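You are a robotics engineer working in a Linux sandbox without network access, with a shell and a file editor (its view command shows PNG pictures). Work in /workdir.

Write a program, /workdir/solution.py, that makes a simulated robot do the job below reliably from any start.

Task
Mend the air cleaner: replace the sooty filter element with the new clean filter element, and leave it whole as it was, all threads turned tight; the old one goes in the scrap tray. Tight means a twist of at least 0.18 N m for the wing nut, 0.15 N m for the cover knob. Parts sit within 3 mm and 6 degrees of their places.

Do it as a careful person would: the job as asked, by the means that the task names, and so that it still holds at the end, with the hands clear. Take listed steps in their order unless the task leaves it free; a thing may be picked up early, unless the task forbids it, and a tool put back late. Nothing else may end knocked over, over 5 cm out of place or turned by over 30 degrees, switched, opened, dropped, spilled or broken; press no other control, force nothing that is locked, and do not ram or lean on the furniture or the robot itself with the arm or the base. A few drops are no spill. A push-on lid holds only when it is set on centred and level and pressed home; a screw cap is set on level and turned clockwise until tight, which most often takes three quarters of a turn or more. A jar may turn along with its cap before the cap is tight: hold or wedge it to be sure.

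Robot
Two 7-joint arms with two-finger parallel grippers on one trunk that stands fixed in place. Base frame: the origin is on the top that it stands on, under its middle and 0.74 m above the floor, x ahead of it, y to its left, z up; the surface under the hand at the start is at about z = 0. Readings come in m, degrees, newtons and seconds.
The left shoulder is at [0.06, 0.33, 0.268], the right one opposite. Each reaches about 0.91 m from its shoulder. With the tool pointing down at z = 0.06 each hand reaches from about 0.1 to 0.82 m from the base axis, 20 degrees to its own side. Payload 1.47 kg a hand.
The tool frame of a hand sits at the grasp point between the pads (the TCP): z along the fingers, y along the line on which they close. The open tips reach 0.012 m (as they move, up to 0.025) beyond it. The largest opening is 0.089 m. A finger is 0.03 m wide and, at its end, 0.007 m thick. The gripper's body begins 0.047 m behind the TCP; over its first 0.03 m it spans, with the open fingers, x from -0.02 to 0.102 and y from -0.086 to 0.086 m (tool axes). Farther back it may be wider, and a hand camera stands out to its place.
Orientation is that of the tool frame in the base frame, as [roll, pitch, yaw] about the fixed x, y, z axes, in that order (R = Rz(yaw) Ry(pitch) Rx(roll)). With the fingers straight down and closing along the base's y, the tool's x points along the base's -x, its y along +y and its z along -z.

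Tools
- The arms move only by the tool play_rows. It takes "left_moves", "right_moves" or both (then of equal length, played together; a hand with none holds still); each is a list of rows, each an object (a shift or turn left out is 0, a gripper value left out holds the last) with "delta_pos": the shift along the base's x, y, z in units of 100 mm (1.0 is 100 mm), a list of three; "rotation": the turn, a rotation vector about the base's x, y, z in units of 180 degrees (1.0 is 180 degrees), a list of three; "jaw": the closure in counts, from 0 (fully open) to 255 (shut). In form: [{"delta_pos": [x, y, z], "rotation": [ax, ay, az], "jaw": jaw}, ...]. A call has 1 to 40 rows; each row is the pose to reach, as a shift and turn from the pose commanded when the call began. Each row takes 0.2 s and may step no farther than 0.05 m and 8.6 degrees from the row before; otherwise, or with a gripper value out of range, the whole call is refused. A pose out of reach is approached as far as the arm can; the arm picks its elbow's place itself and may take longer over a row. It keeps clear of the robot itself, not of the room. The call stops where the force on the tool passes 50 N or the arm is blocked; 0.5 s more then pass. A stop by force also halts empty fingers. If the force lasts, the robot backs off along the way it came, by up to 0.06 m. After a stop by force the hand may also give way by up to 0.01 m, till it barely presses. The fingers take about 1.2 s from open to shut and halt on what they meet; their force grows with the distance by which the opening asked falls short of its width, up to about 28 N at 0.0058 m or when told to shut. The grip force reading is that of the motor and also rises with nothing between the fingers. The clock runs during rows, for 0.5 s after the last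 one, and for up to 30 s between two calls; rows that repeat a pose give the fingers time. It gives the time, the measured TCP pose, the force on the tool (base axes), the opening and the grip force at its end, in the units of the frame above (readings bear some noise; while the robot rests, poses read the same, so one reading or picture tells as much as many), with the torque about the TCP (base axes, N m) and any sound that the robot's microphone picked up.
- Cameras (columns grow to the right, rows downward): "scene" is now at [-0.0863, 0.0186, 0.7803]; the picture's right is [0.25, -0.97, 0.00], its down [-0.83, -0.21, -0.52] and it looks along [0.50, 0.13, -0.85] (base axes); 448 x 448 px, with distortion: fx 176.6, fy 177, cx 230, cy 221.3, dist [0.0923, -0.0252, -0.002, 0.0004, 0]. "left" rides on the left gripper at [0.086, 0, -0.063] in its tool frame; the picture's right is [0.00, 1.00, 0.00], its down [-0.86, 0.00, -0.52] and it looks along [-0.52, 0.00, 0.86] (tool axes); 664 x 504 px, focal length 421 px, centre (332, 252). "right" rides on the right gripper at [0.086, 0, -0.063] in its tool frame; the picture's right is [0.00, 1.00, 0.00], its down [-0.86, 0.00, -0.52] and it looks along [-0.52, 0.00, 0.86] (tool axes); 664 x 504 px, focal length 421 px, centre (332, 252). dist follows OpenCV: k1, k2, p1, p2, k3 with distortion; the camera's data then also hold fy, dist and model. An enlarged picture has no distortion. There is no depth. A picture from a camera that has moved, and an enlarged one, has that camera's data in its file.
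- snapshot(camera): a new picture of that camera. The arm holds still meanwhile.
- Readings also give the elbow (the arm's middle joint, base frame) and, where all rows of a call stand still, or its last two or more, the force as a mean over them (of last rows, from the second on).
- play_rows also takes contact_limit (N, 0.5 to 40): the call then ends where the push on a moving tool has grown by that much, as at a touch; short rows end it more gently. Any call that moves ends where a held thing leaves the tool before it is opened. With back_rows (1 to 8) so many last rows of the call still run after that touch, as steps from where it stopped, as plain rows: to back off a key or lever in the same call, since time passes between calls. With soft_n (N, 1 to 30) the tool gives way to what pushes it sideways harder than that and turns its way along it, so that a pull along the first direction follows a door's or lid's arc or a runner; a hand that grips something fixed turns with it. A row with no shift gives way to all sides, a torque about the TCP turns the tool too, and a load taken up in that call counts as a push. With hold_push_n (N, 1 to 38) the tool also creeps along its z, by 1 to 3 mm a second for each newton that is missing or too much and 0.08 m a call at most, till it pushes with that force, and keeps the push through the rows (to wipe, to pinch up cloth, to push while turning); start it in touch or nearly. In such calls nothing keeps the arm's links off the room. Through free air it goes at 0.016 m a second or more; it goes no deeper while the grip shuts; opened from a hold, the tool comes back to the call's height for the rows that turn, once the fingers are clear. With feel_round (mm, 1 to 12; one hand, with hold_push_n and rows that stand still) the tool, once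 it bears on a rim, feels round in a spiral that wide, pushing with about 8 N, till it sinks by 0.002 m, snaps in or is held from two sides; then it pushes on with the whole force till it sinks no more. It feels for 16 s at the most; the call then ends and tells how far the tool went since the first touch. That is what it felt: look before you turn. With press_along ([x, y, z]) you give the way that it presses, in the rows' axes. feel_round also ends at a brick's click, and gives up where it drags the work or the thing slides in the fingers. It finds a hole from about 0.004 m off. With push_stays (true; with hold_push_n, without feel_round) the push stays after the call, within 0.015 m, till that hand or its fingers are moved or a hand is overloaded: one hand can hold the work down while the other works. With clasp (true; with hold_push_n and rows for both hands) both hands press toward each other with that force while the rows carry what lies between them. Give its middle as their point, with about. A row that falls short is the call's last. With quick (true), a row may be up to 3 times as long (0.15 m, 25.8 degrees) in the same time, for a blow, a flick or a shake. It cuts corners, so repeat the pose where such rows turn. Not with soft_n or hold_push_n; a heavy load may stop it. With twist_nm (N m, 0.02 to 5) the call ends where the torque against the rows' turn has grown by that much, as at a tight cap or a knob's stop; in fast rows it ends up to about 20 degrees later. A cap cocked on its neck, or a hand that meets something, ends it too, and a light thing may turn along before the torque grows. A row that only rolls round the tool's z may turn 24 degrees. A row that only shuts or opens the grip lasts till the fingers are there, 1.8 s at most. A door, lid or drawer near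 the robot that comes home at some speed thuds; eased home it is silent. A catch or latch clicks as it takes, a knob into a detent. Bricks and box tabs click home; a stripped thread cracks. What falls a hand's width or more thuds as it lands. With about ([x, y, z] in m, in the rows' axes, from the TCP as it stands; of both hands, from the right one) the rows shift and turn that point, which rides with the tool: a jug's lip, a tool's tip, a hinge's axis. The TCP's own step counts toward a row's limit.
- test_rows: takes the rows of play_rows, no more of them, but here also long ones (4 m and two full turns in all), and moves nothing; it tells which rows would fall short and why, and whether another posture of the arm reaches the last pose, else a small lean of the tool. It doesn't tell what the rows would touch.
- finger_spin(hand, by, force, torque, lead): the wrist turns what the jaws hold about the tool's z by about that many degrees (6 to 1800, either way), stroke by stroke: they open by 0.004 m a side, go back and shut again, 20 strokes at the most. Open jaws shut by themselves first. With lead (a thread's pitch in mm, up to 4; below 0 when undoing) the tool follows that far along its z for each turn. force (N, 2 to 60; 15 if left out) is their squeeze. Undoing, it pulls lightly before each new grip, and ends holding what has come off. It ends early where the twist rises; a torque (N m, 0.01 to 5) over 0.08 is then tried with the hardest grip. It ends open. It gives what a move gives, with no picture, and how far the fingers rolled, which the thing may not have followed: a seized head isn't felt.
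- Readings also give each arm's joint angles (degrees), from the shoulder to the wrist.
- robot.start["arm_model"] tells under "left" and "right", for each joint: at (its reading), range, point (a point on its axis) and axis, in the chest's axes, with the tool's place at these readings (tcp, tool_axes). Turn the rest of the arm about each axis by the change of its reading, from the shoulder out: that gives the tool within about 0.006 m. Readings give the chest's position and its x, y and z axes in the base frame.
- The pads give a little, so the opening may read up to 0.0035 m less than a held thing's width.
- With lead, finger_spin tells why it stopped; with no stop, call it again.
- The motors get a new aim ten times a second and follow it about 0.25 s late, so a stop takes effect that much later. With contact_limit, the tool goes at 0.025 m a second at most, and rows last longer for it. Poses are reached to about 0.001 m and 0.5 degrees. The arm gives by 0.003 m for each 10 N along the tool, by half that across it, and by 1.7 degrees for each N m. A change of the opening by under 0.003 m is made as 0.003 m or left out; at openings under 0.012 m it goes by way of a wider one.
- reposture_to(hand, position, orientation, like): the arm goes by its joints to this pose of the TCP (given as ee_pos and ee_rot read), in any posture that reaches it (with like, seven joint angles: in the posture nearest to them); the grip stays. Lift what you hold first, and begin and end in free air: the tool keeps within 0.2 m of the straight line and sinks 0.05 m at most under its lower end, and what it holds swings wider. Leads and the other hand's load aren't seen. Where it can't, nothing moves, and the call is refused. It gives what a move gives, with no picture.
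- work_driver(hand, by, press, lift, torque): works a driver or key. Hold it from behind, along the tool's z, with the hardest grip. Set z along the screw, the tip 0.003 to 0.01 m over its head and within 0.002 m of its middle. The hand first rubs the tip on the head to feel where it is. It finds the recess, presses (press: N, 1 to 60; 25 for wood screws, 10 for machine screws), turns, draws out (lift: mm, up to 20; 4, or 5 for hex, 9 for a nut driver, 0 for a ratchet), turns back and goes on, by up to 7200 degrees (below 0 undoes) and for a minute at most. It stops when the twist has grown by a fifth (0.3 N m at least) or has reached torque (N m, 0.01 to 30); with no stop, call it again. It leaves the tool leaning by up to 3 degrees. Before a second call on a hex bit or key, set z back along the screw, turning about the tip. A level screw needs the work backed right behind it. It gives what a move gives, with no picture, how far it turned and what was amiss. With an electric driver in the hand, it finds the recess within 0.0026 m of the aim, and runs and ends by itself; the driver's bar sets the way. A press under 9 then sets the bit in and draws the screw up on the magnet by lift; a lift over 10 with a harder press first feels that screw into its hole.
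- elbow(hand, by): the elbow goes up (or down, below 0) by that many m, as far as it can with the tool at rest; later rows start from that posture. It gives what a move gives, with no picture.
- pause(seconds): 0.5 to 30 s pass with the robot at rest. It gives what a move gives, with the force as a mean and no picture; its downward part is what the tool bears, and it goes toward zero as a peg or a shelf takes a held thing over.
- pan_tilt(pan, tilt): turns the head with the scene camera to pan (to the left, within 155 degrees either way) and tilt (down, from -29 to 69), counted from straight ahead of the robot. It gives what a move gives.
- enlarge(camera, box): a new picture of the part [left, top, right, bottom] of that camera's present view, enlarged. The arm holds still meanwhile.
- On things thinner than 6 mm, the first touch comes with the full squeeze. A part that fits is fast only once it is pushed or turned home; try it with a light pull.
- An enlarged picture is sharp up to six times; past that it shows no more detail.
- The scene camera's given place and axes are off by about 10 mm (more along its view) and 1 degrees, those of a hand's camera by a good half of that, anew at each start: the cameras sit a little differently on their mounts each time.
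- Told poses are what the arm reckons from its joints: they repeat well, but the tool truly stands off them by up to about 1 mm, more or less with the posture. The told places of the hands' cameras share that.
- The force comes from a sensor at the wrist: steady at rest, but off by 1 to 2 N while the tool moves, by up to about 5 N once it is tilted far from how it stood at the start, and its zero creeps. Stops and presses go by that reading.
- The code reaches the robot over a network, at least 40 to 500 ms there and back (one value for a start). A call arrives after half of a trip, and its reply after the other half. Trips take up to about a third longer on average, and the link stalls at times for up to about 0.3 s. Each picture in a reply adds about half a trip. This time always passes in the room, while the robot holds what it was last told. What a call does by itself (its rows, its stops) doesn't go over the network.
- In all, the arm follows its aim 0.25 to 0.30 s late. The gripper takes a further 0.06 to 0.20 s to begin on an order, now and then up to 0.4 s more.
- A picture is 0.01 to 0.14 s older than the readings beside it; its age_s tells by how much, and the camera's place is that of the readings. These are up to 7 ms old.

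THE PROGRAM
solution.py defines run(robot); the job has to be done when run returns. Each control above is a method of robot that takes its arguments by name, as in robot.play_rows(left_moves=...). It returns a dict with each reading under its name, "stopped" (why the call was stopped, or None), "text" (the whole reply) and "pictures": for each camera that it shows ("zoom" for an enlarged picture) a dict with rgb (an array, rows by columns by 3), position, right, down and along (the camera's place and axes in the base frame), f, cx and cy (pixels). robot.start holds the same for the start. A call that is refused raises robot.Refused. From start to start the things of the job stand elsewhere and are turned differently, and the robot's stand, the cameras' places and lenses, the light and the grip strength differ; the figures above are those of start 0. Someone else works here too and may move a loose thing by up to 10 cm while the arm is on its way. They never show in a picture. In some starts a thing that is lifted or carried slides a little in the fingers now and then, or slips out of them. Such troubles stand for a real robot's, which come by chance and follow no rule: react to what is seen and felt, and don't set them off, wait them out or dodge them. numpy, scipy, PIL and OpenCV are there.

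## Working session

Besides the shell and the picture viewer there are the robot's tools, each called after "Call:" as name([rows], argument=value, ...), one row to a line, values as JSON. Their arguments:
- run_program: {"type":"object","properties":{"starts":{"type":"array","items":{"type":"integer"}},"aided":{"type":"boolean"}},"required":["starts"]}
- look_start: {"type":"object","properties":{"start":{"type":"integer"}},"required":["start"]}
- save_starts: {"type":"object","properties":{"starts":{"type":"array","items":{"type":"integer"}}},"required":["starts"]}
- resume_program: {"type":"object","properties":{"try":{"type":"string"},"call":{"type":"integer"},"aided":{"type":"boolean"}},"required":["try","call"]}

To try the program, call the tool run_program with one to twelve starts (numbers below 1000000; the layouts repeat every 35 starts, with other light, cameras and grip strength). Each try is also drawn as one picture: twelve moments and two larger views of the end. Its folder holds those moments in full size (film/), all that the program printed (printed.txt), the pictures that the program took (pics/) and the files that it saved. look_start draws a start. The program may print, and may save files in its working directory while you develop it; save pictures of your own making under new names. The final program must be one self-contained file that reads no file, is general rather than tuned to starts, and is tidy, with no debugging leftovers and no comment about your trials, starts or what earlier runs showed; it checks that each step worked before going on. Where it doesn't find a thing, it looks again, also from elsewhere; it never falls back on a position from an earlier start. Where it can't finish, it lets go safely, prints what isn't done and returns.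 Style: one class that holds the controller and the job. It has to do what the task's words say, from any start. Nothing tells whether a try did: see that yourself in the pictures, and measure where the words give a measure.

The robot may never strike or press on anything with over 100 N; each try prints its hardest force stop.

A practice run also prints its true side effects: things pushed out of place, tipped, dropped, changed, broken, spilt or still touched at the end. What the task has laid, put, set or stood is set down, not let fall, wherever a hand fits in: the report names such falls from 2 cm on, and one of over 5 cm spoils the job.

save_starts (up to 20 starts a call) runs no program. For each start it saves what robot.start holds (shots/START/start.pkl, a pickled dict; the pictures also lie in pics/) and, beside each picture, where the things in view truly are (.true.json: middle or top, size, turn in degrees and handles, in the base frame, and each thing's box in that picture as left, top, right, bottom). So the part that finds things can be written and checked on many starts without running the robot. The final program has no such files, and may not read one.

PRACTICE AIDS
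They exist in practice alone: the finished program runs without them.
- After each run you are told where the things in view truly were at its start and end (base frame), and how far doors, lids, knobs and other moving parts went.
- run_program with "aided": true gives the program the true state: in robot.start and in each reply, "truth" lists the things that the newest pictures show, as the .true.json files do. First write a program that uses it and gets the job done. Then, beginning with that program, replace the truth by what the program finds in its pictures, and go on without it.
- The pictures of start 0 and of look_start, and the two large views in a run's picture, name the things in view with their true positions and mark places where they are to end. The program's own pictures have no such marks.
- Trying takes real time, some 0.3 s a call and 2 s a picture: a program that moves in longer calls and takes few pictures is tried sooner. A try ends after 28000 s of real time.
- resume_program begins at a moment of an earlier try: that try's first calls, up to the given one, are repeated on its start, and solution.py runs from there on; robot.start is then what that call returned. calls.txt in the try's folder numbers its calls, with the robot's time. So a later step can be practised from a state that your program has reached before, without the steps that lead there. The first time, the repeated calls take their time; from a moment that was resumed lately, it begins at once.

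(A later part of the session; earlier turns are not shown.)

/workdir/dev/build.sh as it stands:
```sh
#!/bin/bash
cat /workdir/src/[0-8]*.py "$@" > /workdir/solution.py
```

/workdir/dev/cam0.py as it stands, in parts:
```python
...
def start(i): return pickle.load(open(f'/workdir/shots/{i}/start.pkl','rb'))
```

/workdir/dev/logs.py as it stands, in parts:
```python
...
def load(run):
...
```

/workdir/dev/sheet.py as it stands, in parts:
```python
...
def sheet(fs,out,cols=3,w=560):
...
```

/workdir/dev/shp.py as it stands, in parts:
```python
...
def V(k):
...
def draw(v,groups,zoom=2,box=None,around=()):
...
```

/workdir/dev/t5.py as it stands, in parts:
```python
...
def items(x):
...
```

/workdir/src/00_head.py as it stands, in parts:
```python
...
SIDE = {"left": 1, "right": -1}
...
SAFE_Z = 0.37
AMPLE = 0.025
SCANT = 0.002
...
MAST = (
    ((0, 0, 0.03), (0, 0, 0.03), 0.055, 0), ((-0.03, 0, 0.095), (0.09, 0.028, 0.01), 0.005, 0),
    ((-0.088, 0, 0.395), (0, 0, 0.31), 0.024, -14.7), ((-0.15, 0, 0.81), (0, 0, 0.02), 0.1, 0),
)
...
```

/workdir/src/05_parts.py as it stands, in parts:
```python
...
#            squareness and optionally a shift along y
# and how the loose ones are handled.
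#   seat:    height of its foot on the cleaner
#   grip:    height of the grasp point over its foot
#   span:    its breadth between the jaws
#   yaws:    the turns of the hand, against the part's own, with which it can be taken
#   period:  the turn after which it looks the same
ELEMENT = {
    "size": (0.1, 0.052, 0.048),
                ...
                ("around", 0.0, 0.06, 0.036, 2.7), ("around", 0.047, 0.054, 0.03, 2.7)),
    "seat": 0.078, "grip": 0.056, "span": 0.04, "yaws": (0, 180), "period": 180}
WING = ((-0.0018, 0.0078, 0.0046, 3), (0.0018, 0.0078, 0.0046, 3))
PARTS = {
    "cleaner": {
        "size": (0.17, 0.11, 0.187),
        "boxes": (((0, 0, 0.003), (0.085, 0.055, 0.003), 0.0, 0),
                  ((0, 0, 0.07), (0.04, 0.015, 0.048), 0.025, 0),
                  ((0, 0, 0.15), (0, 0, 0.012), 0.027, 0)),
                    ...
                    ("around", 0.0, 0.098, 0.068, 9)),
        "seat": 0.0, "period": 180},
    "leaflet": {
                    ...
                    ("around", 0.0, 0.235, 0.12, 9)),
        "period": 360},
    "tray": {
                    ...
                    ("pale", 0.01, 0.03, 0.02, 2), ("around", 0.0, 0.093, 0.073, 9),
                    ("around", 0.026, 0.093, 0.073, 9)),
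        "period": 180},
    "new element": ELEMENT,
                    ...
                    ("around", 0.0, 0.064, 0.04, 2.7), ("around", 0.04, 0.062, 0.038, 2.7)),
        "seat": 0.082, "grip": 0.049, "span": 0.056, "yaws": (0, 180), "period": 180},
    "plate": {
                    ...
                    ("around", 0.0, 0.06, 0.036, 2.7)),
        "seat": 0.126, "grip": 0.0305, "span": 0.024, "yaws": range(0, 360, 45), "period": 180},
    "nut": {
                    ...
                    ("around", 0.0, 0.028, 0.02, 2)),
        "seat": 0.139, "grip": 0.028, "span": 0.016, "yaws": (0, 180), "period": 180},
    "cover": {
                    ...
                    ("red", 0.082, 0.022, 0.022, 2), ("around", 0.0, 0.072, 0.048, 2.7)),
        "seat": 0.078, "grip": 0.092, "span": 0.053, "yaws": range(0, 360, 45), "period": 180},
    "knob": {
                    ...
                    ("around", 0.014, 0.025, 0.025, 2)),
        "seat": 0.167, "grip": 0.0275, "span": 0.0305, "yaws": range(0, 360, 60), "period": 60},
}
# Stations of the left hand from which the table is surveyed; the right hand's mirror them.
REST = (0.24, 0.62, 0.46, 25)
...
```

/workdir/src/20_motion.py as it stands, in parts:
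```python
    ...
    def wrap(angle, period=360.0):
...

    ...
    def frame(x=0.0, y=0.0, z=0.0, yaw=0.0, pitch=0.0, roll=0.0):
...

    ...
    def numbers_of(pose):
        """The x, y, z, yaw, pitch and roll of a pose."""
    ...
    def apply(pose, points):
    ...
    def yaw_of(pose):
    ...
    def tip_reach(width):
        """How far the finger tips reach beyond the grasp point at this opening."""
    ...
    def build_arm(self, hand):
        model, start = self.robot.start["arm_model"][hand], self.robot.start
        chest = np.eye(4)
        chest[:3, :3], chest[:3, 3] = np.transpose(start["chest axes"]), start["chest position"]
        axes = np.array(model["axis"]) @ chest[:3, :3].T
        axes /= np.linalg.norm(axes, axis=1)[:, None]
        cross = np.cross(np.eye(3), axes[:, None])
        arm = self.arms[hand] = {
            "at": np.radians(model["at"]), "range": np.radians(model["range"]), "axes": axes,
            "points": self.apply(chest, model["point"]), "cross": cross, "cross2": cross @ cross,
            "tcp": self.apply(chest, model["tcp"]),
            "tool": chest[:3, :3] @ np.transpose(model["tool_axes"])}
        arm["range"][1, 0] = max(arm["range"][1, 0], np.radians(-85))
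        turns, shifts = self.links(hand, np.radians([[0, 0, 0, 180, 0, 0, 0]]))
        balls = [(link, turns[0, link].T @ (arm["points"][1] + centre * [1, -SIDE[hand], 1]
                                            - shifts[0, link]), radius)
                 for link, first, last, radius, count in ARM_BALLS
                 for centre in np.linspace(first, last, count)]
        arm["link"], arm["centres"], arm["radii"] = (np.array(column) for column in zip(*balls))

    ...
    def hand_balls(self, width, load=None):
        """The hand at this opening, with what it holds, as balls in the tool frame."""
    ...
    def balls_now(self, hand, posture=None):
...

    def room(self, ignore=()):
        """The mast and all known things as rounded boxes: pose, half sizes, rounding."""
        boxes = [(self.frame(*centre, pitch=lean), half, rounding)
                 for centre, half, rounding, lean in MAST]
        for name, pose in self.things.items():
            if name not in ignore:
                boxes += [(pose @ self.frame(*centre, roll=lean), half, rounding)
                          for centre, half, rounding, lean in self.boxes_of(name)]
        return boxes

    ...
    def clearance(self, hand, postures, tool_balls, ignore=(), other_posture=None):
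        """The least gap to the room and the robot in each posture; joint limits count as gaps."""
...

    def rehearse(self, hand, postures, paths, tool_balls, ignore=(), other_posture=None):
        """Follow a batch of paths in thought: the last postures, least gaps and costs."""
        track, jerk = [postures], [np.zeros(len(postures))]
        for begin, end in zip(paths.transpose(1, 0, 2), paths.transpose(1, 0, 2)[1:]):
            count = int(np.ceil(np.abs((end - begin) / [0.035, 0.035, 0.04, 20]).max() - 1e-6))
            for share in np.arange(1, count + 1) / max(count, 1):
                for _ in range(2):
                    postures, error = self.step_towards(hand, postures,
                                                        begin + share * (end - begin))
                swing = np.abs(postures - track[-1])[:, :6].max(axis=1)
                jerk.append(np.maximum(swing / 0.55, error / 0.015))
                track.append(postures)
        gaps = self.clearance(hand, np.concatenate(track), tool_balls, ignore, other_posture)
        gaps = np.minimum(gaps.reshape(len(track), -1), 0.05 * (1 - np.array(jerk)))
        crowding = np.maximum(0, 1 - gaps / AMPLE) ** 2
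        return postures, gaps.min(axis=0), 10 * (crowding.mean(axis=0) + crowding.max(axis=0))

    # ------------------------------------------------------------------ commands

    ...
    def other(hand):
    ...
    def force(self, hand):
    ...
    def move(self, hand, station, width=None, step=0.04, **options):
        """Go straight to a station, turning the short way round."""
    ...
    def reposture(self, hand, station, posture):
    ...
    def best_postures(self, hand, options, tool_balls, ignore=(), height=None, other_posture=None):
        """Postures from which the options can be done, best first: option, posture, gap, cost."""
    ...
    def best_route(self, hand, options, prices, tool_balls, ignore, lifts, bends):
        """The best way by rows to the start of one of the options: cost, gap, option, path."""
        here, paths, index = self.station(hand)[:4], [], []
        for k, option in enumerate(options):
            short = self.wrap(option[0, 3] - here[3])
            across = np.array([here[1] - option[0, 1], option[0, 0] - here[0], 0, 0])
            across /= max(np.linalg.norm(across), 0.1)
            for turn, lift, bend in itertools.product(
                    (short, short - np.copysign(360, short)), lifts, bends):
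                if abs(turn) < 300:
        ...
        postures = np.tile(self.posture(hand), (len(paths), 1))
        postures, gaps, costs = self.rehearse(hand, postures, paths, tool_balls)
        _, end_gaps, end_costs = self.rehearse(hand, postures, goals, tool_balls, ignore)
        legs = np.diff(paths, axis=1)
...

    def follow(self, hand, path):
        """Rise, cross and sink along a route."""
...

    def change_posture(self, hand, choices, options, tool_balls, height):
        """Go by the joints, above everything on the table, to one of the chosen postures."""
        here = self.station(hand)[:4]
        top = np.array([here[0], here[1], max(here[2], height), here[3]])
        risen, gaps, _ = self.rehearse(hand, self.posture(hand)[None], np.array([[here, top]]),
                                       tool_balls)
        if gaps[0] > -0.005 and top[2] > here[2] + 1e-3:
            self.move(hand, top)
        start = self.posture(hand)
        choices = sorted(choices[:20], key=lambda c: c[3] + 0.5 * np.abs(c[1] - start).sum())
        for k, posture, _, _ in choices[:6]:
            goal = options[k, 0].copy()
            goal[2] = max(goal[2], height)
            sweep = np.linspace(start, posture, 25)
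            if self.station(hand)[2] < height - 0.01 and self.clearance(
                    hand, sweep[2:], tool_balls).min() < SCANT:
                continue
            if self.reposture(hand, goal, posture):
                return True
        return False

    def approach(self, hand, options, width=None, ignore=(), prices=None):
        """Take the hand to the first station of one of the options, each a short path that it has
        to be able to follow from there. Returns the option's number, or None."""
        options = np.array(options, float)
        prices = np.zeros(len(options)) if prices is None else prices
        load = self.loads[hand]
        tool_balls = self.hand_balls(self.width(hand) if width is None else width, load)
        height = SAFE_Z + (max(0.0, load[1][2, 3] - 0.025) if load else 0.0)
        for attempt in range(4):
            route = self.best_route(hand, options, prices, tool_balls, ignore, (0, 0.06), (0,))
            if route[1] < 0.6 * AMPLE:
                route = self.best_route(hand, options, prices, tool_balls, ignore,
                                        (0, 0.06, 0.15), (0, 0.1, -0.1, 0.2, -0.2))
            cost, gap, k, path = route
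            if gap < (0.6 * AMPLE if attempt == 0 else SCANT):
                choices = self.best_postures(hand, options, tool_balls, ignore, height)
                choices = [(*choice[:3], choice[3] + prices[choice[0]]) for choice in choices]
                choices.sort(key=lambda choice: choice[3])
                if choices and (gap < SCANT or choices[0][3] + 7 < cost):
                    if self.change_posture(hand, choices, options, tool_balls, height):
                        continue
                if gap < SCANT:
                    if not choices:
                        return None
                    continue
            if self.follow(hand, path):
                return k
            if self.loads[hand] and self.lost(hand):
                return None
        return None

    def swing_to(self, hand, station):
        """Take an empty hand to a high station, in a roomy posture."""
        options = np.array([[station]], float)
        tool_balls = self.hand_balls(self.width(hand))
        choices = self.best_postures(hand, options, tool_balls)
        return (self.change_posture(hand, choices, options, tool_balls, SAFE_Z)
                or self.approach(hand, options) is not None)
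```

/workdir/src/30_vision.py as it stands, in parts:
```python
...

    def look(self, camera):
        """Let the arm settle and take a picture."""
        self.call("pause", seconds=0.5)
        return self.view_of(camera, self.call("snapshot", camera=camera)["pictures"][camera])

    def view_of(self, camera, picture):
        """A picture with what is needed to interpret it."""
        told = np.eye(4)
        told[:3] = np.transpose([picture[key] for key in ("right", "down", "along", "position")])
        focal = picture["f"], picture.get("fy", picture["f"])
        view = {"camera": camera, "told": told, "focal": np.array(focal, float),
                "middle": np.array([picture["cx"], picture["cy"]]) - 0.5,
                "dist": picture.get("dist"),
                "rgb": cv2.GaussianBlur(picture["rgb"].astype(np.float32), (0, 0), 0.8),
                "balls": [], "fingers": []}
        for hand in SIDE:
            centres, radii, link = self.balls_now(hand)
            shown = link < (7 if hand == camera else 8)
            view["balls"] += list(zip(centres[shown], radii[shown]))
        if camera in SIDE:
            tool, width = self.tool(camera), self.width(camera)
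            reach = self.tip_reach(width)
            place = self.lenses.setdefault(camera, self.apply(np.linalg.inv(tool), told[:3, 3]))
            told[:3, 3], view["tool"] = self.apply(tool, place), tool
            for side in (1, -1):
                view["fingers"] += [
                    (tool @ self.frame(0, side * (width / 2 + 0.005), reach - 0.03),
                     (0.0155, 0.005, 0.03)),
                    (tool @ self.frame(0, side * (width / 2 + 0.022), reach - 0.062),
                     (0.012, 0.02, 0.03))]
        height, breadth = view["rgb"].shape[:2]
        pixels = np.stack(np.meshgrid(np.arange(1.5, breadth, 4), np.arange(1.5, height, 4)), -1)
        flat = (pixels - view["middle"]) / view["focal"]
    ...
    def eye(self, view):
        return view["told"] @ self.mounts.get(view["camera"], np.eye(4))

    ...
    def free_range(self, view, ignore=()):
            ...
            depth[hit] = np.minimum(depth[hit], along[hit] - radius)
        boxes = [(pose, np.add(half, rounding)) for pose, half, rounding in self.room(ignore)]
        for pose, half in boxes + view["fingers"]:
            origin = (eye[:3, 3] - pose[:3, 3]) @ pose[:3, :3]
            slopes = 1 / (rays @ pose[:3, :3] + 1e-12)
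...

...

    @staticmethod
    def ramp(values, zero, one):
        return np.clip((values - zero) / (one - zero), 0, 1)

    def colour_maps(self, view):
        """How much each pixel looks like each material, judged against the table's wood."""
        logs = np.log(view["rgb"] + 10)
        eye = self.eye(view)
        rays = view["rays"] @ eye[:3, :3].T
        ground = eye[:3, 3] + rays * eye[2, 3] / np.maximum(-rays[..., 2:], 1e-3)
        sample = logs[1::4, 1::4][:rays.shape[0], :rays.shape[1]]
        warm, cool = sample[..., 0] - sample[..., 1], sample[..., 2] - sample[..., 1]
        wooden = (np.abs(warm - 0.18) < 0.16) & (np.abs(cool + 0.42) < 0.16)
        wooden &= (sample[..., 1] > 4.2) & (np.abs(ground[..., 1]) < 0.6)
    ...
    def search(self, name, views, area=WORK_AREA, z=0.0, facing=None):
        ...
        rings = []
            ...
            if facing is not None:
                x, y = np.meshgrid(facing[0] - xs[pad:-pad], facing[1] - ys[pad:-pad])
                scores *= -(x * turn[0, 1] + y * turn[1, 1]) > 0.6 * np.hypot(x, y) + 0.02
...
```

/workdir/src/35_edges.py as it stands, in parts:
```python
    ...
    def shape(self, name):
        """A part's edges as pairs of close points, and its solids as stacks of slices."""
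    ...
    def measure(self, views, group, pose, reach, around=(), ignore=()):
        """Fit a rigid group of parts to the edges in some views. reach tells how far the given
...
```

```bash
cd /workdir/dev && cat > t8.py <<'E'
from shp import *
j.mounts['right']=F(-0.0066,0.0047,-0.0093,-0.4997,0.7049,-0.0626)
rng=np.random.default_rng(0); I=np.eye(4)
tests=[('knob_in_hand','knob',0),('knobover','knob',0),('cover_up','cover',-90),('coverover','cover',-90),('nutup','nut',0),('nutover','nut',0),('plateup','plate',0),('plateover','plate',0),('foamup','sleeve',0),('foamover','sleeve',0),('oldup','old element',0),('newover','new element',0)]
ims=[]
for k,name,yaw in tests:
    v=V(k); up=v['tool']@F(roll=180); own=F(0,0,-S.PARTS[name]['grip'],yaw); out=[]; t=time.time()
    reach=np.array((0.008,0.001,0.008,3,12,0))
    for i in range(4):
        q=up@F(*(rng.uniform(-.7,.7,6)*reach*(i>0))); r,sh=j.measure([v],[(name,own)],q,reach); d=np.linalg.inv(up@own)@r@own
        n=j.numbers_of(np.linalg.inv(up)@r@own); out.append([*n[:3]*1000,*n[3:],sh])
        if i==0: ims.append(draw(v,[([(name,own)],r)],2,'auto'))
    print(k,round((time.time()-t)/4,2),S.PARTS[name]['grip']); print(np.round(out,2))
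sheet(ims,'/workdir/pics/s.png',4,480)
E
python3 t8.py; cat sheet.py; python3 -c "
import pickle;s=pickle.load(open('/workdir/shots/0/start.pkl','rb'));print(s['arm_model']['left']['range'])"
```

```text
knob_in_hand 0.27 0.0275
[[ -2.82   1.29 -29.69  -1.5    1.51   0.     0.66]
 [ -3.13   0.96 -29.76   1.12   2.02  -0.07   0.46]
 [ -8.26   0.47 -32.23  -1.63  13.92  -0.03   0.34]
 [ -3.4    1.24 -30.12  -2.33   1.92  -0.04   0.69]]
knobover 0.27 0.0275
[[ -2.45   1.63 -29.76   0.39   1.11  -0.     0.68]
 [ -2.67   1.56 -29.94   0.93   1.27   0.     0.66]
 [ -1.98   1.77 -29.37   0.1    0.83   0.01   0.68]
 [ -2.44   1.59 -29.75   1.18   1.12   0.04   0.68]]
cover_up 1.26 0.092
[[ -0.64   1.92 -92.24 -90.05   0.     0.43   0.83]
 [ -0.63   2.04 -92.23 -89.94   0.09   0.43   0.82]
 [ -0.64   1.94 -92.25 -90.02   0.02   0.44   0.83]
 [ -0.64   2.   -92.24 -90.12   0.06   0.43   0.82]]
coverover 1.49 0.092
[[ -0.83   1.85 -91.99 -90.     0.    -0.17   0.79]
 [ -0.83   1.85 -91.98 -89.99   0.    -0.17   0.79]
 [ -0.83   2.12 -92.03 -89.9    0.19  -0.16   0.84]
 [ -0.83   1.61 -91.92 -89.79  -0.19  -0.21   0.76]]
nutup 0.34 0.028
[[ -0.89   1.26 -31.25  -0.89  -0.62  -0.     0.31]
 [  0.01   1.46 -30.33  -0.94  -0.87   0.02   0.36]
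 [ -4.38   0.93 -34.32  -2.87   1.7   -0.06   0.32]
 [  0.43   1.47 -29.81  -1.77  -0.65   0.     0.36]]
nutover 0.36 0.028
[[ -3.76   1.44 -31.65  -0.92   3.84   0.     0.53]
 [ -5.22   1.28 -32.86  -1.3    5.29  -0.01   0.49]
 [ -4.48   1.39 -32.1   -1.07   5.21  -0.07   0.52]
 [ -0.15   1.86 -28.41   0.12   1.56  -0.03   0.59]]
plateup 1.08 0.0305
[[ -0.38   1.49 -30.15  -0.17   0.18  -0.     0.8 ]
 [ -0.4    1.47 -30.19  -0.12   0.18   0.05   0.8 ]
 [ -0.39   1.51 -30.15  -0.36   0.23  -0.05   0.8 ]
 [ -0.38   1.59 -30.14  -0.48   0.21  -0.02   0.8 ]]
plateover 0.93 0.0305
[[ -1.53   1.51 -30.73  -0.18   0.35   0.     0.81]
 [ -1.47   1.42 -30.68   0.16   0.27  -0.22   0.78]
 [ -1.51   1.39 -30.73   0.16   0.3   -0.03   0.76]
 [ -1.54   1.57 -30.73  -0.36   0.37   0.06   0.81]]
foamup 1.17 0.049
[[ -1.22   1.68 -45.03   0.07   0.65   0.     0.94]
 [ -1.21   1.72 -45.03   0.08   0.65   0.07   0.94]
 [ -1.21   1.68 -45.02   0.06   0.65  -0.     0.94]
 [ -1.22   1.73 -45.03   0.1    0.65   0.1    0.94]]
foamover 0.83 0.049
[[ -7.63  -0.3  -56.92  -0.71   3.28   0.     0.24]
 [-22.89  -1.27 -52.76   3.31  11.84  -0.     0.27]
 [-16.74  -0.16 -53.02  -0.1   13.82   0.     0.26]
 [-11.83  -0.22 -60.74   0.49  13.82   0.     0.35]]
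oldup 1.54 0.056
[[  0.54   1.79 -56.05   0.19  -0.04   0.     0.82]
 [  0.41   1.83 -56.12   0.23   0.03   0.04   0.81]
 [  0.46   1.84 -56.09   0.17   0.02   0.06   0.83]
 [  0.42   1.86 -56.1    0.18   0.04   0.08   0.82]]
newover 1.76 0.056
[[ -1.48   1.68 -55.42  -0.13   0.55   0.     0.81]
 [ -1.34   1.62 -55.34  -0.13   0.46  -0.09   0.82]
 [ -1.3    1.67 -55.31  -0.11   0.44  -0.     0.82]
 [ -1.4    1.72 -55.37  -0.11   0.5    0.06   0.81]]
import sys,glob,cv2,numpy as np,os
def sheet(fs,out,cols=3,w=560):
    ims=[]
    for f in fs:
        im=cv2.imread(f) if isinstance(f,str) else f
        h=int(w*504/664)
        sc=min(w/im.shape[1],h/im.shape[0]); im=cv2.resize(im,None,fx=sc,fy=sc,interpolation=cv2.INTER_AREA)
        c=np.zeros((h,w,3),np.uint8); c[:im.shape[0],:im.shape[1]]=im[:h,:w]
        if isinstance(f,str): cv2.putText(c,os.path.basename(f)[:-4],(4,16),0,0.55,(0,255,255),1)
        ims.append(c)
    while len(ims)%cols: ims.append(np.zeros_like(ims[0]))
    cv2.imwrite(out,np.vstack([np.hstack(ims[i:i+cols]) for i in range(0,len(ims),cols)]))
if __name__=='__main__':
    run=sys.argv[1]; lo=int(sys.argv[2]) if len(sys.argv)>2 else 1; hi=int(sys.argv[3]) if len(sys.argv)>3 else 99999
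    cols=int(sys.argv[4]) if len(sys.argv)>4 else 3; w=int(sys.argv[5]) if len(sys.argv)>5 else 560
    d=glob.glob(f'/workdir/runs/{run}*')[0]
    fs=sorted([f for f in glob.glob(d+'/pics/*.png') if lo<=int(os.path.basename(f).split('_')[0])<=hi],key=lambda f:int(os.path.basename(f).split('_')[0]))
    sheet(fs,'/workdir/pics/s.png',cols,w); print(len(fs))
[[-175.0, 175.0], [-116.0, 118.0], [-175.0, 175.0], [-3.0, 181.0], [-175.0, 175.0], [-95.0, 178.0], [-175.0, 175.0]]
```

```bash
cd /workdir && python3 - <<'E'
import re
p='src/20_motion.py'; s=open(p).read()
s=s.replace('''    def room(self, ignore=()):
        """The mast and all known things as rounded boxes: pose, half sizes, rounding."""
        boxes = [(self.frame(*centre, pitch=lean), half, rounding)
                 for centre, half, rounding, lean in MAST]
        for name, pose in self.things.items():
''','''    def room(self, ignore=(), held=()):
        """The mast and all known things as rounded boxes: pose, half sizes, rounding."""
        boxes = [(self.frame(*centre, pitch=lean), half, rounding)
                 for centre, half, rounding, lean in MAST]
        for name, pose in (*self.things.items(), *held):
''')
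s=s.replace('''        arm["range"][1, 0] = max(arm["range"][1, 0], np.radians(-85))
''','''        arm["range"][1, 0] = max(arm["range"][1, 0], np.radians(-80))
''')
s=s.replace('''    def rehearse(self, hand, postures, paths, tool_balls, ignore=(), other_posture=None):
        """Follow a batch of paths in thought: the last postures, least gaps and costs."""
''','''    @staticmethod
    def judge(gaps, leaving):
        """The least gap and the cost of each track. An arm may leave a place that is too narrow."""
        if leaving:
            fading = np.maximum(0, 1 - np.arange(len(gaps)) / 6)[:, None]
            gaps = gaps + fading * np.maximum(0, 3 * SCANT - gaps[0])
        crowding = np.maximum(0, 1 - gaps / AMPLE) ** 2
        return gaps.min(axis=0), 10 * (crowding.mean(axis=0) + crowding.max(axis=0))

    def rehearse(self, hand, postures, paths, tool_balls, ignore=(), other_posture=None,
                 leaving=False):
        """Follow a batch of paths in thought: the last postures, least gaps and costs."""
''')
s=s.replace('''        crowding = np.maximum(0, 1 - gaps / AMPLE) ** 2
        return postures, gaps.min(axis=0), 10 * (crowding.mean(axis=0) + crowding.max(axis=0))

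    # ------------------------------------------------------------------ commands''','''        return postures, *self.judge(gaps, leaving)

    # ------------------------------------------------------------------ commands''')
s=s.replace('''        postures, gaps, costs = self.rehearse(hand, postures, paths, tool_balls)
''','''        postures, gaps, costs = self.rehearse(hand, postures, paths, tool_balls, leaving=True)
''')
a=s.index('    def change_posture('); b=s.index('    def approach(')
s=s[:a]+'''    def change_posture(self, hand, choices, options, tool_balls, height):
        """Go by the joints, above everything on the table, to one of the chosen postures."""
        here = self.station(hand)[:4]
        top = np.array([here[0], here[1], max(here[2], height), here[3]])
        _, gaps, _ = self.rehearse(hand, self.posture(hand)[None], np.array([[here, top]]),
                                   tool_balls, leaving=True)
        if gaps[0] > 0 and top[2] > here[2] + 1e-3:
            self.move(hand, top)
        choices = choices[:40]
        start, goals = self.posture(hand), np.array([choice[1] for choice in choices])
        sweeps = np.linspace(start, goals, 25)
        gaps = self.clearance(hand, sweeps.reshape(-1, 7), tool_balls).reshape(sweeps.shape[:2])
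        gaps, costs = self.judge(gaps, True)
        costs += [choice[3] for choice in choices] + 0.5 * np.abs(goals - start).sum(axis=1)
        costs += 3 * (np.abs(goals[:, 1]) < 0.14)
        for k in [k for k in np.argsort(costs) if gaps[k] > SCANT][:4]:
            goal = options[choices[k][0], 0].copy()
            goal[2] = max(goal[2], height)
            if self.reposture(hand, goal, goals[k]):
                return True
        return False

'''+s[b:]
a=s.index('    def approach(')
s=s[:a]+'''    def approach(self, hand, options, width=None, ignore=(), prices=None):
        """Take the hand to the first station of one of the options, each a short path that it has
        to be able to follow from there. Returns the option's number, or None."""
        options = np.array(options, float)
        prices = np.zeros(len(options)) if prices is None else prices
        load = self.loads[hand]
        tool_balls = self.hand_balls(self.width(hand) if width is None else width, load)
        height = SAFE_Z + (max(0.0, load[1][2, 3] - 0.025) if load else 0.0)
        for attempt in range(4):
            route = self.best_route(hand, options, prices, tool_balls, ignore, (0, 0.06), (0,))
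            if route[1] < 0.6 * AMPLE:
                route = self.best_route(hand, options, prices, tool_balls, ignore,
                                        (0, 0.06, 0.15), (0, 0.1, -0.1, 0.2, -0.2))
            cost, gap, k, path = route
            if gap < (0.6 * AMPLE if attempt == 0 else SCANT):
                choices = self.best_postures(hand, options, tool_balls, ignore, height)
                choices = [(*choice[:3], choice[3] + prices[choice[0]]) for choice in choices]
                choices.sort(key=lambda choice: choice[3])
                if choices and (gap < SCANT or choices[0][3] + 7 < cost):
                    if self.change_posture(hand, choices, options, tool_balls, height):
                        continue
                if gap < SCANT:
                    if not choices:
                        return None
                    continue
            if self.follow(hand, path):
                return k
            if load and not self.holds(hand):
                return None
        return None

    def swing_to(self, hand, stations):
        """Take an empty hand to one of some high stations, in a roomy posture."""
        options = np.array(stations, float)[:, None]
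        tool_balls = self.hand_balls(self.width(hand))
        choices = self.best_postures(hand, options, tool_balls)
        return (bool(choices) and self.change_posture(hand, choices, options, tool_balls, SAFE_Z)
                or self.approach(hand, options) is not None)
'''
open(p,'w').write(s)

p='src/30_vision.py'; s=open(p).read()
s=s.replace('''    def look(self, camera):
        """Let the arm settle and take a picture."""
        self.call("pause", seconds=0.5)
        return self.view_of(camera, self.call("snapshot", camera=camera)["pictures"][camera])

    def view_of(self, camera, picture):
        """A picture with what is needed to interpret it."""
        told = np.eye(4)
        told[:3] = np.transpose([picture[key] for key in ("right", "down", "along", "position")])
        focal = picture["f"], picture.get("fy", picture["f"])
        view = {"camera": camera, "told": told, "focal": np.array(focal, float),
                "middle": np.array([picture["cx"], picture["cy"]]) - 0.5,
                "dist": picture.get("dist"),
                "rgb": cv2.GaussianBlur(picture["rgb"].astype(np.float32), (0, 0), 0.8),
                "balls": [], "fingers": []}
        for hand in SIDE:
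            centres, radii, link = self.balls_now(hand)
            shown = link < (7 if hand == camera else 8)
            view["balls"] += list(zip(centres[shown], radii[shown]))
        if camera in SIDE:
            tool, width = self.tool(camera), self.width(camera)
            reach = self.tip_reach(width)
            place = self.lenses.setdefault(camera, self.apply(np.linalg.inv(tool), told[:3, 3]))
            told[:3, 3], view["tool"] = self.apply(tool, place), tool
            for side in (1, -1):
                view["fingers"] += [
                    (tool @ self.frame(0, side * (width / 2 + 0.005), reach - 0.03),
                     (0.0155, 0.005, 0.03)),
                    (tool @ self.frame(0, side * (width / 2 + 0.022), reach - 0.062),
                     (0.012, 0.02, 0.03))]
        height, breadth = view["rgb"].shape[:2]
''','''    def look(self, hand):
        """Let the arm settle and take a picture with the hand's camera."""
        self.call("pause", seconds=0.5)
        self.aim[hand] = self.tool(hand)
        return self.view_of(hand, self.call("snapshot", camera=hand)["pictures"][hand])

    def view_of(self, hand, picture):
        """A hand's picture with what is needed to interpret it."""
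        told, tool, width = np.eye(4), self.tool(hand), self.width(hand)
        told[:3] = np.transpose([picture[key] for key in ("right", "down", "along", "position")])
        lens = self.lenses.setdefault(hand, self.apply(np.linalg.inv(tool), told[:3, 3]))
        told[:3, 3] = self.apply(tool, lens)
        focal = picture["f"], picture.get("fy", picture["f"])
        view = {"hand": hand, "told": told, "tool": tool, "focal": np.array(focal, float),
                "middle": np.array([picture["cx"], picture["cy"]]) - 0.5,
                "dist": picture.get("dist"),
                "rgb": cv2.GaussianBlur(picture["rgb"].astype(np.float32), (0, 0), 0.8),
                "balls": [], "fingers": [], "held": []}
        for arm in SIDE:
            centres, radii, link = self.balls_now(arm)
            shown = link < (7 if arm == hand else 8)
            view["balls"] += list(zip(centres[shown], radii[shown]))
        reach = self.tip_reach(width)
        for side in (1, -1):
            view["fingers"] += [
                (tool @ self.frame(0, side * (width / 2 + 0.005), reach - 0.03), (0.0155, 0.005, 0.03)),
                (tool @ self.frame(0, side * (width / 2 + 0.022), reach - 0.062), (0.012, 0.02, 0.03))]
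        if self.loads[hand]:
            view["held"].append((self.loads[hand][0], tool @ self.loads[hand][1]))
        height, breadth = view["rgb"].shape[:2]
''')
s=s.replace('view["camera"]','view["hand"]')
s=s.replace('''        boxes = [(pose, np.add(half, rounding)) for pose, half, rounding in self.room(ignore)]
''','''        boxes = [(pose, np.add(half, rounding))
                 for pose, half, rounding in self.room(ignore, view["held"])]
''')
open(p,'w').write(s)

p='src/05_parts.py'; s=open(p).read()
a=s.index('# Stations of the left hand')
s=s[:a]+'''# Stations of the left hand for resting and for surveying; the right hand's mirror them.
RESTS = ((0.24, 0.62, 0.46, 25), (0.24, 0.62, 0.46, 60), (0.32, 0.6, 0.46, 25))
OUTLOOKS = (((0.52, 0.14, 0.48, 10), (0.17, 0.0, 0.48, 90)),
            ((0.25, 0.14, 0.48, 0), (0.05, 0.62, 0.46, 90)),
            ((0.4, 0.3, 0.48, 90), (0.35, 0.2, 0.48, -90)))
WORK_AREA = (-0.5, -0.8, 0.8, 0.8)
CELL = 0.01
CLEAR_Z = 0.212
LEAD = 0.0008
'''
open(p,'w').write(s)
E
cat > src/10_init.py <<'E'


class AirCleanerJob:
    """Controller for both arms, and the job that it does with them."""

    def __init__(self, robot):
        self.robot = robot
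        self.state = dict(robot.start)
        self.random = np.random.default_rng(0)
        self.aim = {hand: self.tool(hand) for hand in SIDE}
        self.arms = {}                      # kinematic model of each arm
        self.lenses = {}                    # where each camera is told to sit on its hand
        self.mounts = {}                    # how it truly sits, as seen from there
        self.wood = {}                      # the table's colour in each camera
        self.shapes = {}                    # edges and solids of the parts
        self.bare = None                    # map of the bare table
        self.things = {}                    # poses of what stands on the table
        self.stack = {name: self.frame(z=PARTS[name]["seat"]) for name in AS_FOUND}
        self.loads = dict.fromkeys(SIDE)    # what each hand holds: name and pose in the tool frame
        self.grasps = {}                    # the turn of the hand with which a part was last taken
        self.strokes = {}                   # how many half turns it took to undo a thread
        self.rests = {}                     # the posture in which each arm last rested
        for hand in SIDE:
            self.build_arm(hand)

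E
cat >> src/05_parts.py <<'E'
AS_FOUND = ("old element", "sleeve", "plate", "nut", "cover", "knob")
AS_LEFT = ("new element", *AS_FOUND[1:])
E
cat > src/40_survey.py <<'E'

    # ------------------------------------------------------------------ survey

    @staticmethod
    def mirrored(hand, stations):
        return np.array(stations) * [1, SIDE[hand], 1, SIDE[hand]]

    def rest(self, hand):
        """Park an arm at its own side."""
        if hand in self.rests and np.abs(self.posture(hand) - self.rests[hand]).max() < 0.02:
            return
        if self.swing_to(hand, self.mirrored(hand, RESTS)):
            self.rests[hand] = self.posture(hand)

    def glance_back(self, hand):
        """Turn the wrist alone till the camera looks at the table between the arms."""
        station, posture = self.station(hand)[:4], self.posture(hand)
        yaw = np.degrees(np.arctan2(station[1] / 2, station[0] - 0.1))
        posture[6] = self.wrap(posture[6] - np.radians(yaw - station[3]), 2 * np.pi)
        self.reposture(hand, [*station[:3], yaw], posture)
        return self.look(hand)

    def outlooks(self, stations):
        """Look at the table from these stations with each hand in turn."""
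        views = []
        for hand in SIDE:
            self.rest(self.other(hand))
            for station in self.mirrored(hand, stations):
                if self.swing_to(hand, [station]):
                    views.append(self.look(hand))
        return views

    def take_stock(self, views, names):
        """Search the views anew for these things; tell whether all of them were found."""
        self.things.clear()
        for name in names:
            facing = self.things.get("cleaner") if name == "leaflet" else None
            pose, score = self.search(name, views, facing=facing)
            if score > PARTS[name]["score"]:
                self.things[name] = pose
        return len(self.things) == len(names)

    def survey(self):
        """Find what stands on the table. The arms swing only once the tall things are known."""
        views = [self.view_of(hand, self.robot.start["pictures"][hand]) for hand in SIDE]
        views += [self.glance_back(hand) for hand in SIDE]
        self.take_stock(views, ("cleaner", "leaflet"))
        for hand in sorted(SIDE, key=lambda hand: -SIDE[hand] * self.station(hand)[1]):
            self.rest(hand)
            views.append(self.look(hand))
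        for stations in OUTLOOKS:
            views += self.outlooks(stations)
            if self.take_stock(views, ("cleaner", "leaflet", "tray", "new element")):
                break
        for name in ("cleaner", "tray", "new element"):
            if name not in self.things:
                raise RuntimeError(f"the {name} was not found")
        self.bare = self.bare_table(views)
E
python3 - <<'E'
p='/workdir/src/05_parts.py'; s=open(p).read()
s=s.replace('''"seat": 0.078, "grip": 0.056, "span": 0.04, "yaws": (0, 180), "period": 180}''','''"score": 0.48, "period": 180,
    "seat": 0.078, "grip": 0.056, "span": 0.04, "opening": 0.062, "yaws": (0, 180)}''')
s=s.replace('''"seat": 0.0, "period": 180},''','''"score": 0.35, "period": 180},''')
s=s.replace('''        "period": 360},''','''        "score": 0.55, "period": 360},''')
s=s.replace('''                    ("around", 0.026, 0.093, 0.073, 9)),
        "period": 180},''','''                    ("around", 0.026, 0.093, 0.073, 9)),
        "score": 0.55, "period": 180},''')
s=s.replace('''"seat": 0.082, "grip": 0.049, "span": 0.056, "yaws": (0, 180), "period": 180},''','''"score": 0.45, "period": 180, "closed": 0.053,
        "seat": 0.082, "grip": 0.049, "span": 0.056, "opening": 0.075, "yaws": (0, 180)},''')
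s=s.replace('''"seat": 0.126, "grip": 0.0305, "span": 0.024, "yaws": range(0, 360, 45), "period": 180},''','''"score": 0.45, "period": 180,
        "seat": 0.126, "grip": 0.0305, "span": 0.024, "opening": 0.04, "yaws": range(0, 360, 45)},''')
s=s.replace('''"seat": 0.139, "grip": 0.028, "span": 0.016, "yaws": (0, 180), "period": 180},''','''"score": 0.4, "period": 180, "twist": 0.29,
        "seat": 0.139, "grip": 0.028, "span": 0.016, "opening": 0.05, "yaws": (0, 180)},''')
s=s.replace('''"seat": 0.078, "grip": 0.092, "span": 0.053, "yaws": range(0, 360, 45), "period": 180},''','''"score": 0.45, "period": 180,
        "seat": 0.078, "grip": 0.092, "span": 0.053, "opening": 0.075, "yaws": range(0, 360, 45)},''')
s=s.replace('''"seat": 0.167, "grip": 0.0275, "span": 0.0305, "yaws": range(0, 360, 60), "period": 60},''','''"score": 0.45, "period": 60, "twist": 0.25,
        "seat": 0.167, "grip": 0.0275, "span": 0.0305, "opening": 0.046, "yaws": range(0, 360, 60)},''')
s=s.replace('''# and how the loose ones are handled.
''','''#   score:   how well the colours have to match
#   period:  the turn after which it looks the same
# and how the loose ones are handled.
''').replace('''#   span:    its breadth between the jaws
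#   yaws:    the turns of the hand, against the part's own, with which it can be taken
#   period:  the turn after which it looks the same
''','''#   span:    its breadth between the jaws, which go from "opening" to "closed" (or shut)
#   yaws:    the turns of the hand, against the part's own, with which it can be taken
#   twist:   the torque, in N m, to which its thread is tightened
''')
open(p,'w').write(s)
p='/workdir/src/30_vision.py'; s=open(p).read()
s=s.replace("np.meshgrid(facing[0] - xs[pad:-pad], facing[1] - ys[pad:-pad])","np.meshgrid(facing[0, 3] - xs[pad:-pad], facing[1, 3] - ys[pad:-pad])")
open(p,'w').write(s)
E
cat > dev/d_log.py <<'E'

import sys,pickle,time
np.set_printoptions(precision=4,suppress=True,linewidth=200)
TRUE={'cleaner':'filter cover','leaflet':'air cleaner leaflet','tray':'scrap tray','new element':'clean filter element','old element':'sooty filter element','sleeve':'foam sleeve','plate':'filter plate','nut':'wing nut','cover':'filter cover','knob':'cover knob'}
class Dev(AirCleanerJob):
    ncall=0; truth={}; fresh={}; nview=0
    def say(self,*a): print('[%d %.0f]'%(self.ncall,self.state['time']),*a)
    def call(self,control,**a):
        t=time.time()
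        try: rep=super().call(control,**a)
        except self.robot.Refused as e:
            self.say('   REFUSED',control,e); raise
        self.ncall+=1
        if rep.get('truth'):
            self.fresh={t['name']:t for t in rep['truth'] if 'centre' in t}; self.truth.update(self.fresh)
        if control=='snapshot':
            p=dict(rep['pictures'][a['camera']]); p['rgb']=cv2.imencode('.jpg',p['rgb'],[cv2.IMWRITE_JPEG_QUALITY,98,cv2.IMWRITE_JPEG_SAMPLING_FACTOR,cv2.IMWRITE_JPEG_SAMPLING_FACTOR_444])[1].tobytes()
            self.nview+=1
            with open('log.pkl','ab') as f: pickle.dump(dict(n=self.ncall,hand=a['camera'],pic=p,state={k:v for k,v in self.state.items() if k not in('pictures','arm_model')},truth=rep.get('truth'),mem=self.memory()),f)
            self.say('   look',self.nview-1,a['camera'],self.station(a['camera']))
        elif control!='pause':
            h=a.get('hand') or ('left' if 'left_moves' in a else 'right')
            extra=[l for l in rep['text'].split('\n') if not l.startswith(('left_','right_','time','chest','head')) and 'joints allow' not in l and l.strip()]
            self.say('  ',control[:4],h[0],len(a.get(h+'_moves',())),{k:v for k,v in a.items() if k not in('hand','left_moves','right_moves','position','orientation','like')} or '',np.array([*self.state[h+'_ee_pos'],self.state[h+'_ee_rot'][2]]),'w',self.width(h),self.state[h+'_grip_force'],'F',self.force(h),'Tz',self.state[h+'_ft_torque'][2],'q',np.round(self.state[h+'_joint angles']).astype(int),(' | '.join(extra))[:260])
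        return rep
    def memory(self): return {k:getattr(self,k) for k in('lenses','mounts','wood','bare','things','stack','loads','grasps','strokes','rests','aim','hand') if hasattr(self,k)}
    def off(self,name,pose):
        t=self.fresh.get(TRUE[name]) or self.truth.get(TRUE[name])
        if not t: return ''
        c=self.apply(pose,(0,0,t['size'][2]/2))
        return 'err %s %s%s'%(np.round([*(c[:2]-t['centre'][:2])*1000,(pose[2,3]-t['foot_top_z'][0])*1000*(name!='cleaner'),self.wrap(self.yaw_of(pose)-t['yaw'],PARTS[name]['period'])],1),'tilt %s'%t['tilt'] if t['tilt'] else '','' if TRUE[name] in self.fresh else '(old)')
    def search(self,name,views,*a,**k):
        t=time.time(); pose,sc=super().search(name,views,*a,**k); self.say('search',name,len(views),self.numbers_of(pose)[:4],'%.2f'%sc,self.off(name,pose),'%.1fs'%(time.time()-t)); return pose,sc
    def measure(self,views,group,pose,reach,*a,**k):
        t=time.time(); p,m=super().measure(views,group,pose,reach,*a,**k); d=self.numbers_of(np.linalg.inv(pose)@p)
        self.say('measure',group[0][0],'shift',np.round([*d[:3]*1000,*d[3:]],1),'merit %.2f'%m,self.off(group[0][0],p@group[0][1]),'%.1fs'%(time.time()-t)); return p,m
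    def approach(self,hand,options,*a,**k):
        t=time.time(); r=super().approach(hand,options,*a,**k); self.say('approach',hand,len(options),'->',r,'%.1fs'%(time.time()-t)); return r
E
cat > dev/d_sv.py <<'E'
def run(robot):
    sys.stdout=open('out.txt','w',buffering=1)
    j=Dev(robot); j.bare_table=lambda v:None
    try: j.survey()
    except RuntimeError as e: print('GAVE UP',e)
E
cat > dev/logs2.py <<'E'
import pickle,numpy as np,cv2,glob
def load2(run):
    L=[]; f=open(glob.glob(f'/workdir/runs/{run}/log.pkl')[0],'rb')
    while True:
        try: e=pickle.load(f)
        except EOFError: return L
        e['pic']['rgb']=cv2.imdecode(np.frombuffer(e['pic']['rgb'],'u1'),1); L.append(e)
E
dev/build.sh dev/d_log.py dev/d_sv.py && python3 -c "import solution" && df -h /workdir | tail -1
```

```text
/dev/vda        252G  2.2G   80G   3% /
```

Call:
run_program(starts=[5,7,14,22,26,27,33,4,8,9,0,15], aided=true)

```text
start 5: the program ran to its end; ended at 40 s after 25 calls; force stops 0; side effects: none; picture: runs/022_start5/film.png
truly, at the start (base frame, m): clean filter element middle [0.015, 0.21, 0.024], turned -63.0 degrees; filter cover middle [0.12, 0.12, 0.123], turned -135.0 degrees; cover knob middle [0.12, 0.12, 0.176], turned -135.0 degrees; scrap tray top [0.462, 0.301, 0.004], turned -107.0 degrees; air cleaner leaflet middle [0.239, -0.053, 0.133], turned -136.0 degrees
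truly, at the end (base frame, m): clean filter element middle [0.015, 0.21, 0.024], turned -63.0 degrees; filter cover middle [0.12, 0.12, 0.123], turned -135.0 degrees; cover knob middle [0.12, 0.12, 0.176], turned -135.0 degrees; scrap tray top [0.462, 0.301, 0.004], turned -107.0 degrees; air cleaner leaflet middle [0.239, -0.053, 0.133], turned -136.0 degrees

start 7: the program ran to its end; ended at 43 s after 25 calls; force stops 0; side effects: none; picture: runs/022_start7/film.png
truly, at the start (base frame, m): clean filter element middle [0.512, -0.208, 0.024], turned -105.0 degrees; filter cover middle [0.4, -0.12, 0.123], turned 90.0 degrees; cover knob middle [0.4, -0.12, 0.176], turned 90.0 degrees; scrap tray top [0.45, -0.435, 0.004], turned 114.0 degrees; air cleaner leaflet middle [0.202, -0.032, 0.133], turned 78.0 degrees; scrap tray middle [0.45, -0.435, 0.013], turned 114.0 degrees
truly, at the end (base frame, m): clean filter element middle [0.512, -0.208, 0.024], turned -105.0 degrees; filter cover middle [0.4, -0.12, 0.123], turned 90.0 degrees; cover knob middle [0.4, -0.12, 0.176], turned 90.0 degrees; scrap tray top [0.45, -0.435, 0.004], turned 114.0 degrees; air cleaner leaflet middle [0.202, -0.032, 0.133], turned 78.0 degrees

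start 14: the program ran to its end; ended at 41 s after 25 calls; force stops 0; side effects: none; picture: runs/022_start14/film.png
truly, at the start (base frame, m): clean filter element middle [0.229, 0.226, 0.024], turned 134.0 degrees; filter cover middle [0.085, 0.085, 0.123], turned -135.0 degrees; cover knob middle [0.085, 0.085, 0.176], turned -135.0 degrees; scrap tray top [0.42, 0.299, 0.004], turned -159.0 degrees; air cleaner leaflet middle [0.238, -0.101, 0.133], turned -125.0 degrees
truly, at the end (base frame, m): clean filter element middle [0.229, 0.226, 0.024], turned 134.0 degrees; filter cover middle [0.085, 0.085, 0.123], turned -135.0 degrees; cover knob middle [0.085, 0.085, 0.176], turned -135.0 degrees; scrap tray top [0.42, 0.299, 0.004], turned -159.0 degrees; air cleaner leaflet middle [0.241, -0.109, 0.133], turned -123.0 degrees

start 22: the program ran to its end; ended at 48 s after 25 calls; force stops 0; side effects: none; picture: runs/022_start22/film.png
truly, at the start (base frame, m): clean filter element middle [0.483, 0.021, 0.024], turned 57.0 degrees; filter cover middle [0.4, 0.18, 0.123], turned 90.0 degrees; cover knob middle [0.4, 0.18, 0.176], turned 90.0 degrees; scrap tray top [0.3, -0.217, 0.004], turned 88.0 degrees; air cleaner leaflet middle [0.228, 0.148, 0.133], turned 93.0 degrees
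truly, at the end (base frame, m): clean filter element middle [0.483, 0.021, 0.024], turned 57.0 degrees; filter cover middle [0.4, 0.18, 0.123], turned 90.0 degrees; cover knob middle [0.4, 0.18, 0.176], turned 90.0 degrees; scrap tray top [0.3, -0.217, 0.004], turned 88.0 degrees; air cleaner leaflet middle [0.228, 0.148, 0.133], turned 93.0 degrees

start 26: the program ran to its end; ended at 40 s after 25 calls; force stops 0; side effects: none; picture: runs/022_start26/film.png
truly, at the start (base frame, m): clean filter element middle [0.378, 0.006, 0.024], turned 2.0 degrees; filter cover middle [0.35, 0.13, 0.123], turned 90.0 degrees; cover knob middle [0.35, 0.13, 0.176], turned 90.0 degrees; scrap tray top [0.44, -0.171, 0.004], turned -73.0 degrees; air cleaner leaflet middle [0.182, 0.006, 0.133], turned 90.0 degrees; scrap tray middle [0.44, -0.171, 0.013], turned -73.0 degrees
truly, at the end (base frame, m): clean filter element middle [0.378, 0.006, 0.024], turned 2.0 degrees; filter cover middle [0.35, 0.13, 0.123], turned 90.0 degrees; cover knob middle [0.35, 0.13, 0.176], turned 90.0 degrees; scrap tray top [0.44, -0.171, 0.004], turned -73.0 degrees; air cleaner leaflet middle [0.182, 0.006, 0.133], turned 90.0 degrees

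start 27: the program ran to its end; ended at 53 s after 25 calls; force stops 0; side effects: none; picture: runs/022_start27/film.png
truly, at the start (base frame, m): clean filter element middle [0.568, -0.024, 0.024], turned -118.0 degrees; filter cover middle [0.4, 0.08, 0.123], turned 90.0 degrees; cover knob middle [0.4, 0.08, 0.176], turned 90.0 degrees; scrap tray top [0.252, -0.307, 0.004], turned 108.0 degrees; air cleaner leaflet middle [0.217, 0.087, 0.133], turned 92.0 degrees
truly, at the end (base frame, m): clean filter element middle [0.568, -0.024, 0.024], turned -118.0 degrees; filter cover middle [0.4, 0.08, 0.123], turned 90.0 degrees; cover knob middle [0.4, 0.08, 0.176], turned 90.0 degrees; scrap tray top [0.252, -0.307, 0.004], turned 108.0 degrees; air cleaner leaflet middle [0.217, 0.087, 0.133], turned 92.0 degrees

start 33: the program ran to its end; ended at 43 s after 26 calls; force stops 0; side effects: none; picture: runs/022_start33/film.png
truly, at the start (base frame, m): clean filter element middle [0.513, -0.066, 0.024], turned 20.0 degrees; filter cover middle [0.4, 0.08, 0.123], turned 90.0 degrees; cover knob middle [0.4, 0.08, 0.176], turned 90.0 degrees; scrap tray top [0.454, -0.316, 0.004], turned 117.0 degrees; air cleaner leaflet middle [0.194, -0.044, 0.133], turned 92.0 degrees
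truly, at the end (base frame, m): clean filter element middle [0.513, -0.066, 0.024], turned 20.0 degrees; filter cover middle [0.4, 0.08, 0.123], turned 90.0 degrees; cover knob middle [0.4, 0.08, 0.176], turned 90.0 degrees; scrap tray top [0.454, -0.316, 0.004], turned 117.0 degrees; air cleaner leaflet middle [0.194, -0.044, 0.133], turned 92.0 degrees

start 4: the program ran to its end; ended at 83 s after 39 calls; force stops 0; side effects: none; picture: runs/022_start4/film.png
truly, at the start (base frame, m): clean filter element middle [0.205, -0.303, 0.024], turned -138.0 degrees; filter cover middle [0.1, -0.12, 0.123], turned 90.0 degrees; cover knob middle [0.1, -0.12, 0.176], turned 90.0 degrees; scrap tray top [0.079, -0.514, 0.004], turned 77.0 degrees
truly, at the end (base frame, m): clean filter element middle [0.205, -0.303, 0.024], turned -138.0 degrees; filter cover middle [0.1, -0.12, 0.123], turned 90.0 degrees; cover knob middle [0.1, -0.12, 0.176], turned 90.0 degrees; scrap tray top [0.079, -0.514, 0.004], turned 77.0 degrees

start 8: the program ran to its end; ended at 121 s after 53 calls; force stops 0; side effects: none; picture: runs/022_start8/film.png
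truly, at the start (base frame, m): clean filter element middle [0.241, 0.204, 0.024], turned 78.0 degrees; filter cover middle [0.1, 0.18, 0.123], turned 90.0 degrees; cover knob middle [0.1, 0.18, 0.176], turned 90.0 degrees; scrap tray top [0.193, -0.094, 0.004], turned -127.0 degrees; scrap tray middle [0.193, -0.094, 0.013], turned -127.0 degrees
truly, at the end (base frame, m): clean filter element middle [0.241, 0.204, 0.024], turned 78.0 degrees; filter cover middle [0.1, 0.18, 0.123], turned 90.0 degrees; cover knob middle [0.1, 0.18, 0.176], turned 90.0 degrees; scrap tray top [0.193, -0.094, 0.004], turned -127.0 degrees

start 9: the program ran to its end; ended at 69 s after 39 calls; force stops 0; side effects: none; picture: runs/022_start9/film.png
truly, at the start (base frame, m): clean filter element middle [0.145, -0.162, 0.024], turned 173.0 degrees; filter cover middle [0.05, 0.13, 0.123], turned 90.0 degrees; cover knob middle [0.05, 0.13, 0.176], turned 90.0 degrees; scrap tray top [0.177, -0.016, 0.004], turned -40.0 degrees
truly, at the end (base frame, m): clean filter element middle [0.145, -0.162, 0.024], turned 173.0 degrees; filter cover middle [0.05, 0.13, 0.123], turned 90.0 degrees; cover knob middle [0.05, 0.13, 0.176], turned 90.0 degrees; scrap tray top [0.177, -0.016, 0.004], turned -40.0 degrees

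start 0: the program ran to its end; ended at 50 s after 26 calls; force stops 0; side effects: none; picture: runs/022_start0/film.png
truly, at the start (base frame, m): clean filter element middle [0.006, 0.193, 0.024], turned 116.0 degrees; filter cover middle [0.15, -0.03, 0.123], turned -90.0 degrees; cover knob middle [0.15, -0.03, 0.176], turned -90.0 degrees; scrap tray top [0.175, 0.197, 0.004], turned -99.0 degrees; air cleaner leaflet middle [0.434, -0.025, 0.133], turned -94.0 degrees; scrap tray middle [0.175, 0.197, 0.013], turned -99.0 degrees
truly, at the end (base frame, m): clean filter element middle [0.006, 0.193, 0.024], turned 116.0 degrees; filter cover middle [0.15, -0.03, 0.123], turned -90.0 degrees; cover knob middle [0.15, -0.03, 0.176], turned -90.0 degrees; scrap tray top [0.175, 0.197, 0.004], turned -99.0 degrees

start 15: the program ran to its end; ended at 106 s after 53 calls; force stops 0; side effects: none; picture: runs/022_start15/film.png
truly, at the start (base frame, m): clean filter element middle [0.182, -0.471, 0.024], turned 60.0 degrees; filter cover middle [0.05, -0.17, 0.123], turned 90.0 degrees; cover knob middle [0.05, -0.17, 0.176], turned 90.0 degrees; scrap tray top [0.025, -0.571, 0.004], turned 102.0 degrees
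truly, at the end (base frame, m): clean filter element middle [0.182, -0.471, 0.024], turned 60.0 degrees; filter cover middle [0.05, -0.17, 0.123], turned 90.0 degrees; cover knob middle [0.05, -0.17, 0.176], turned 90.0 degrees; scrap tray top [0.025, -0.571, 0.004], turned 102.0 degrees
```

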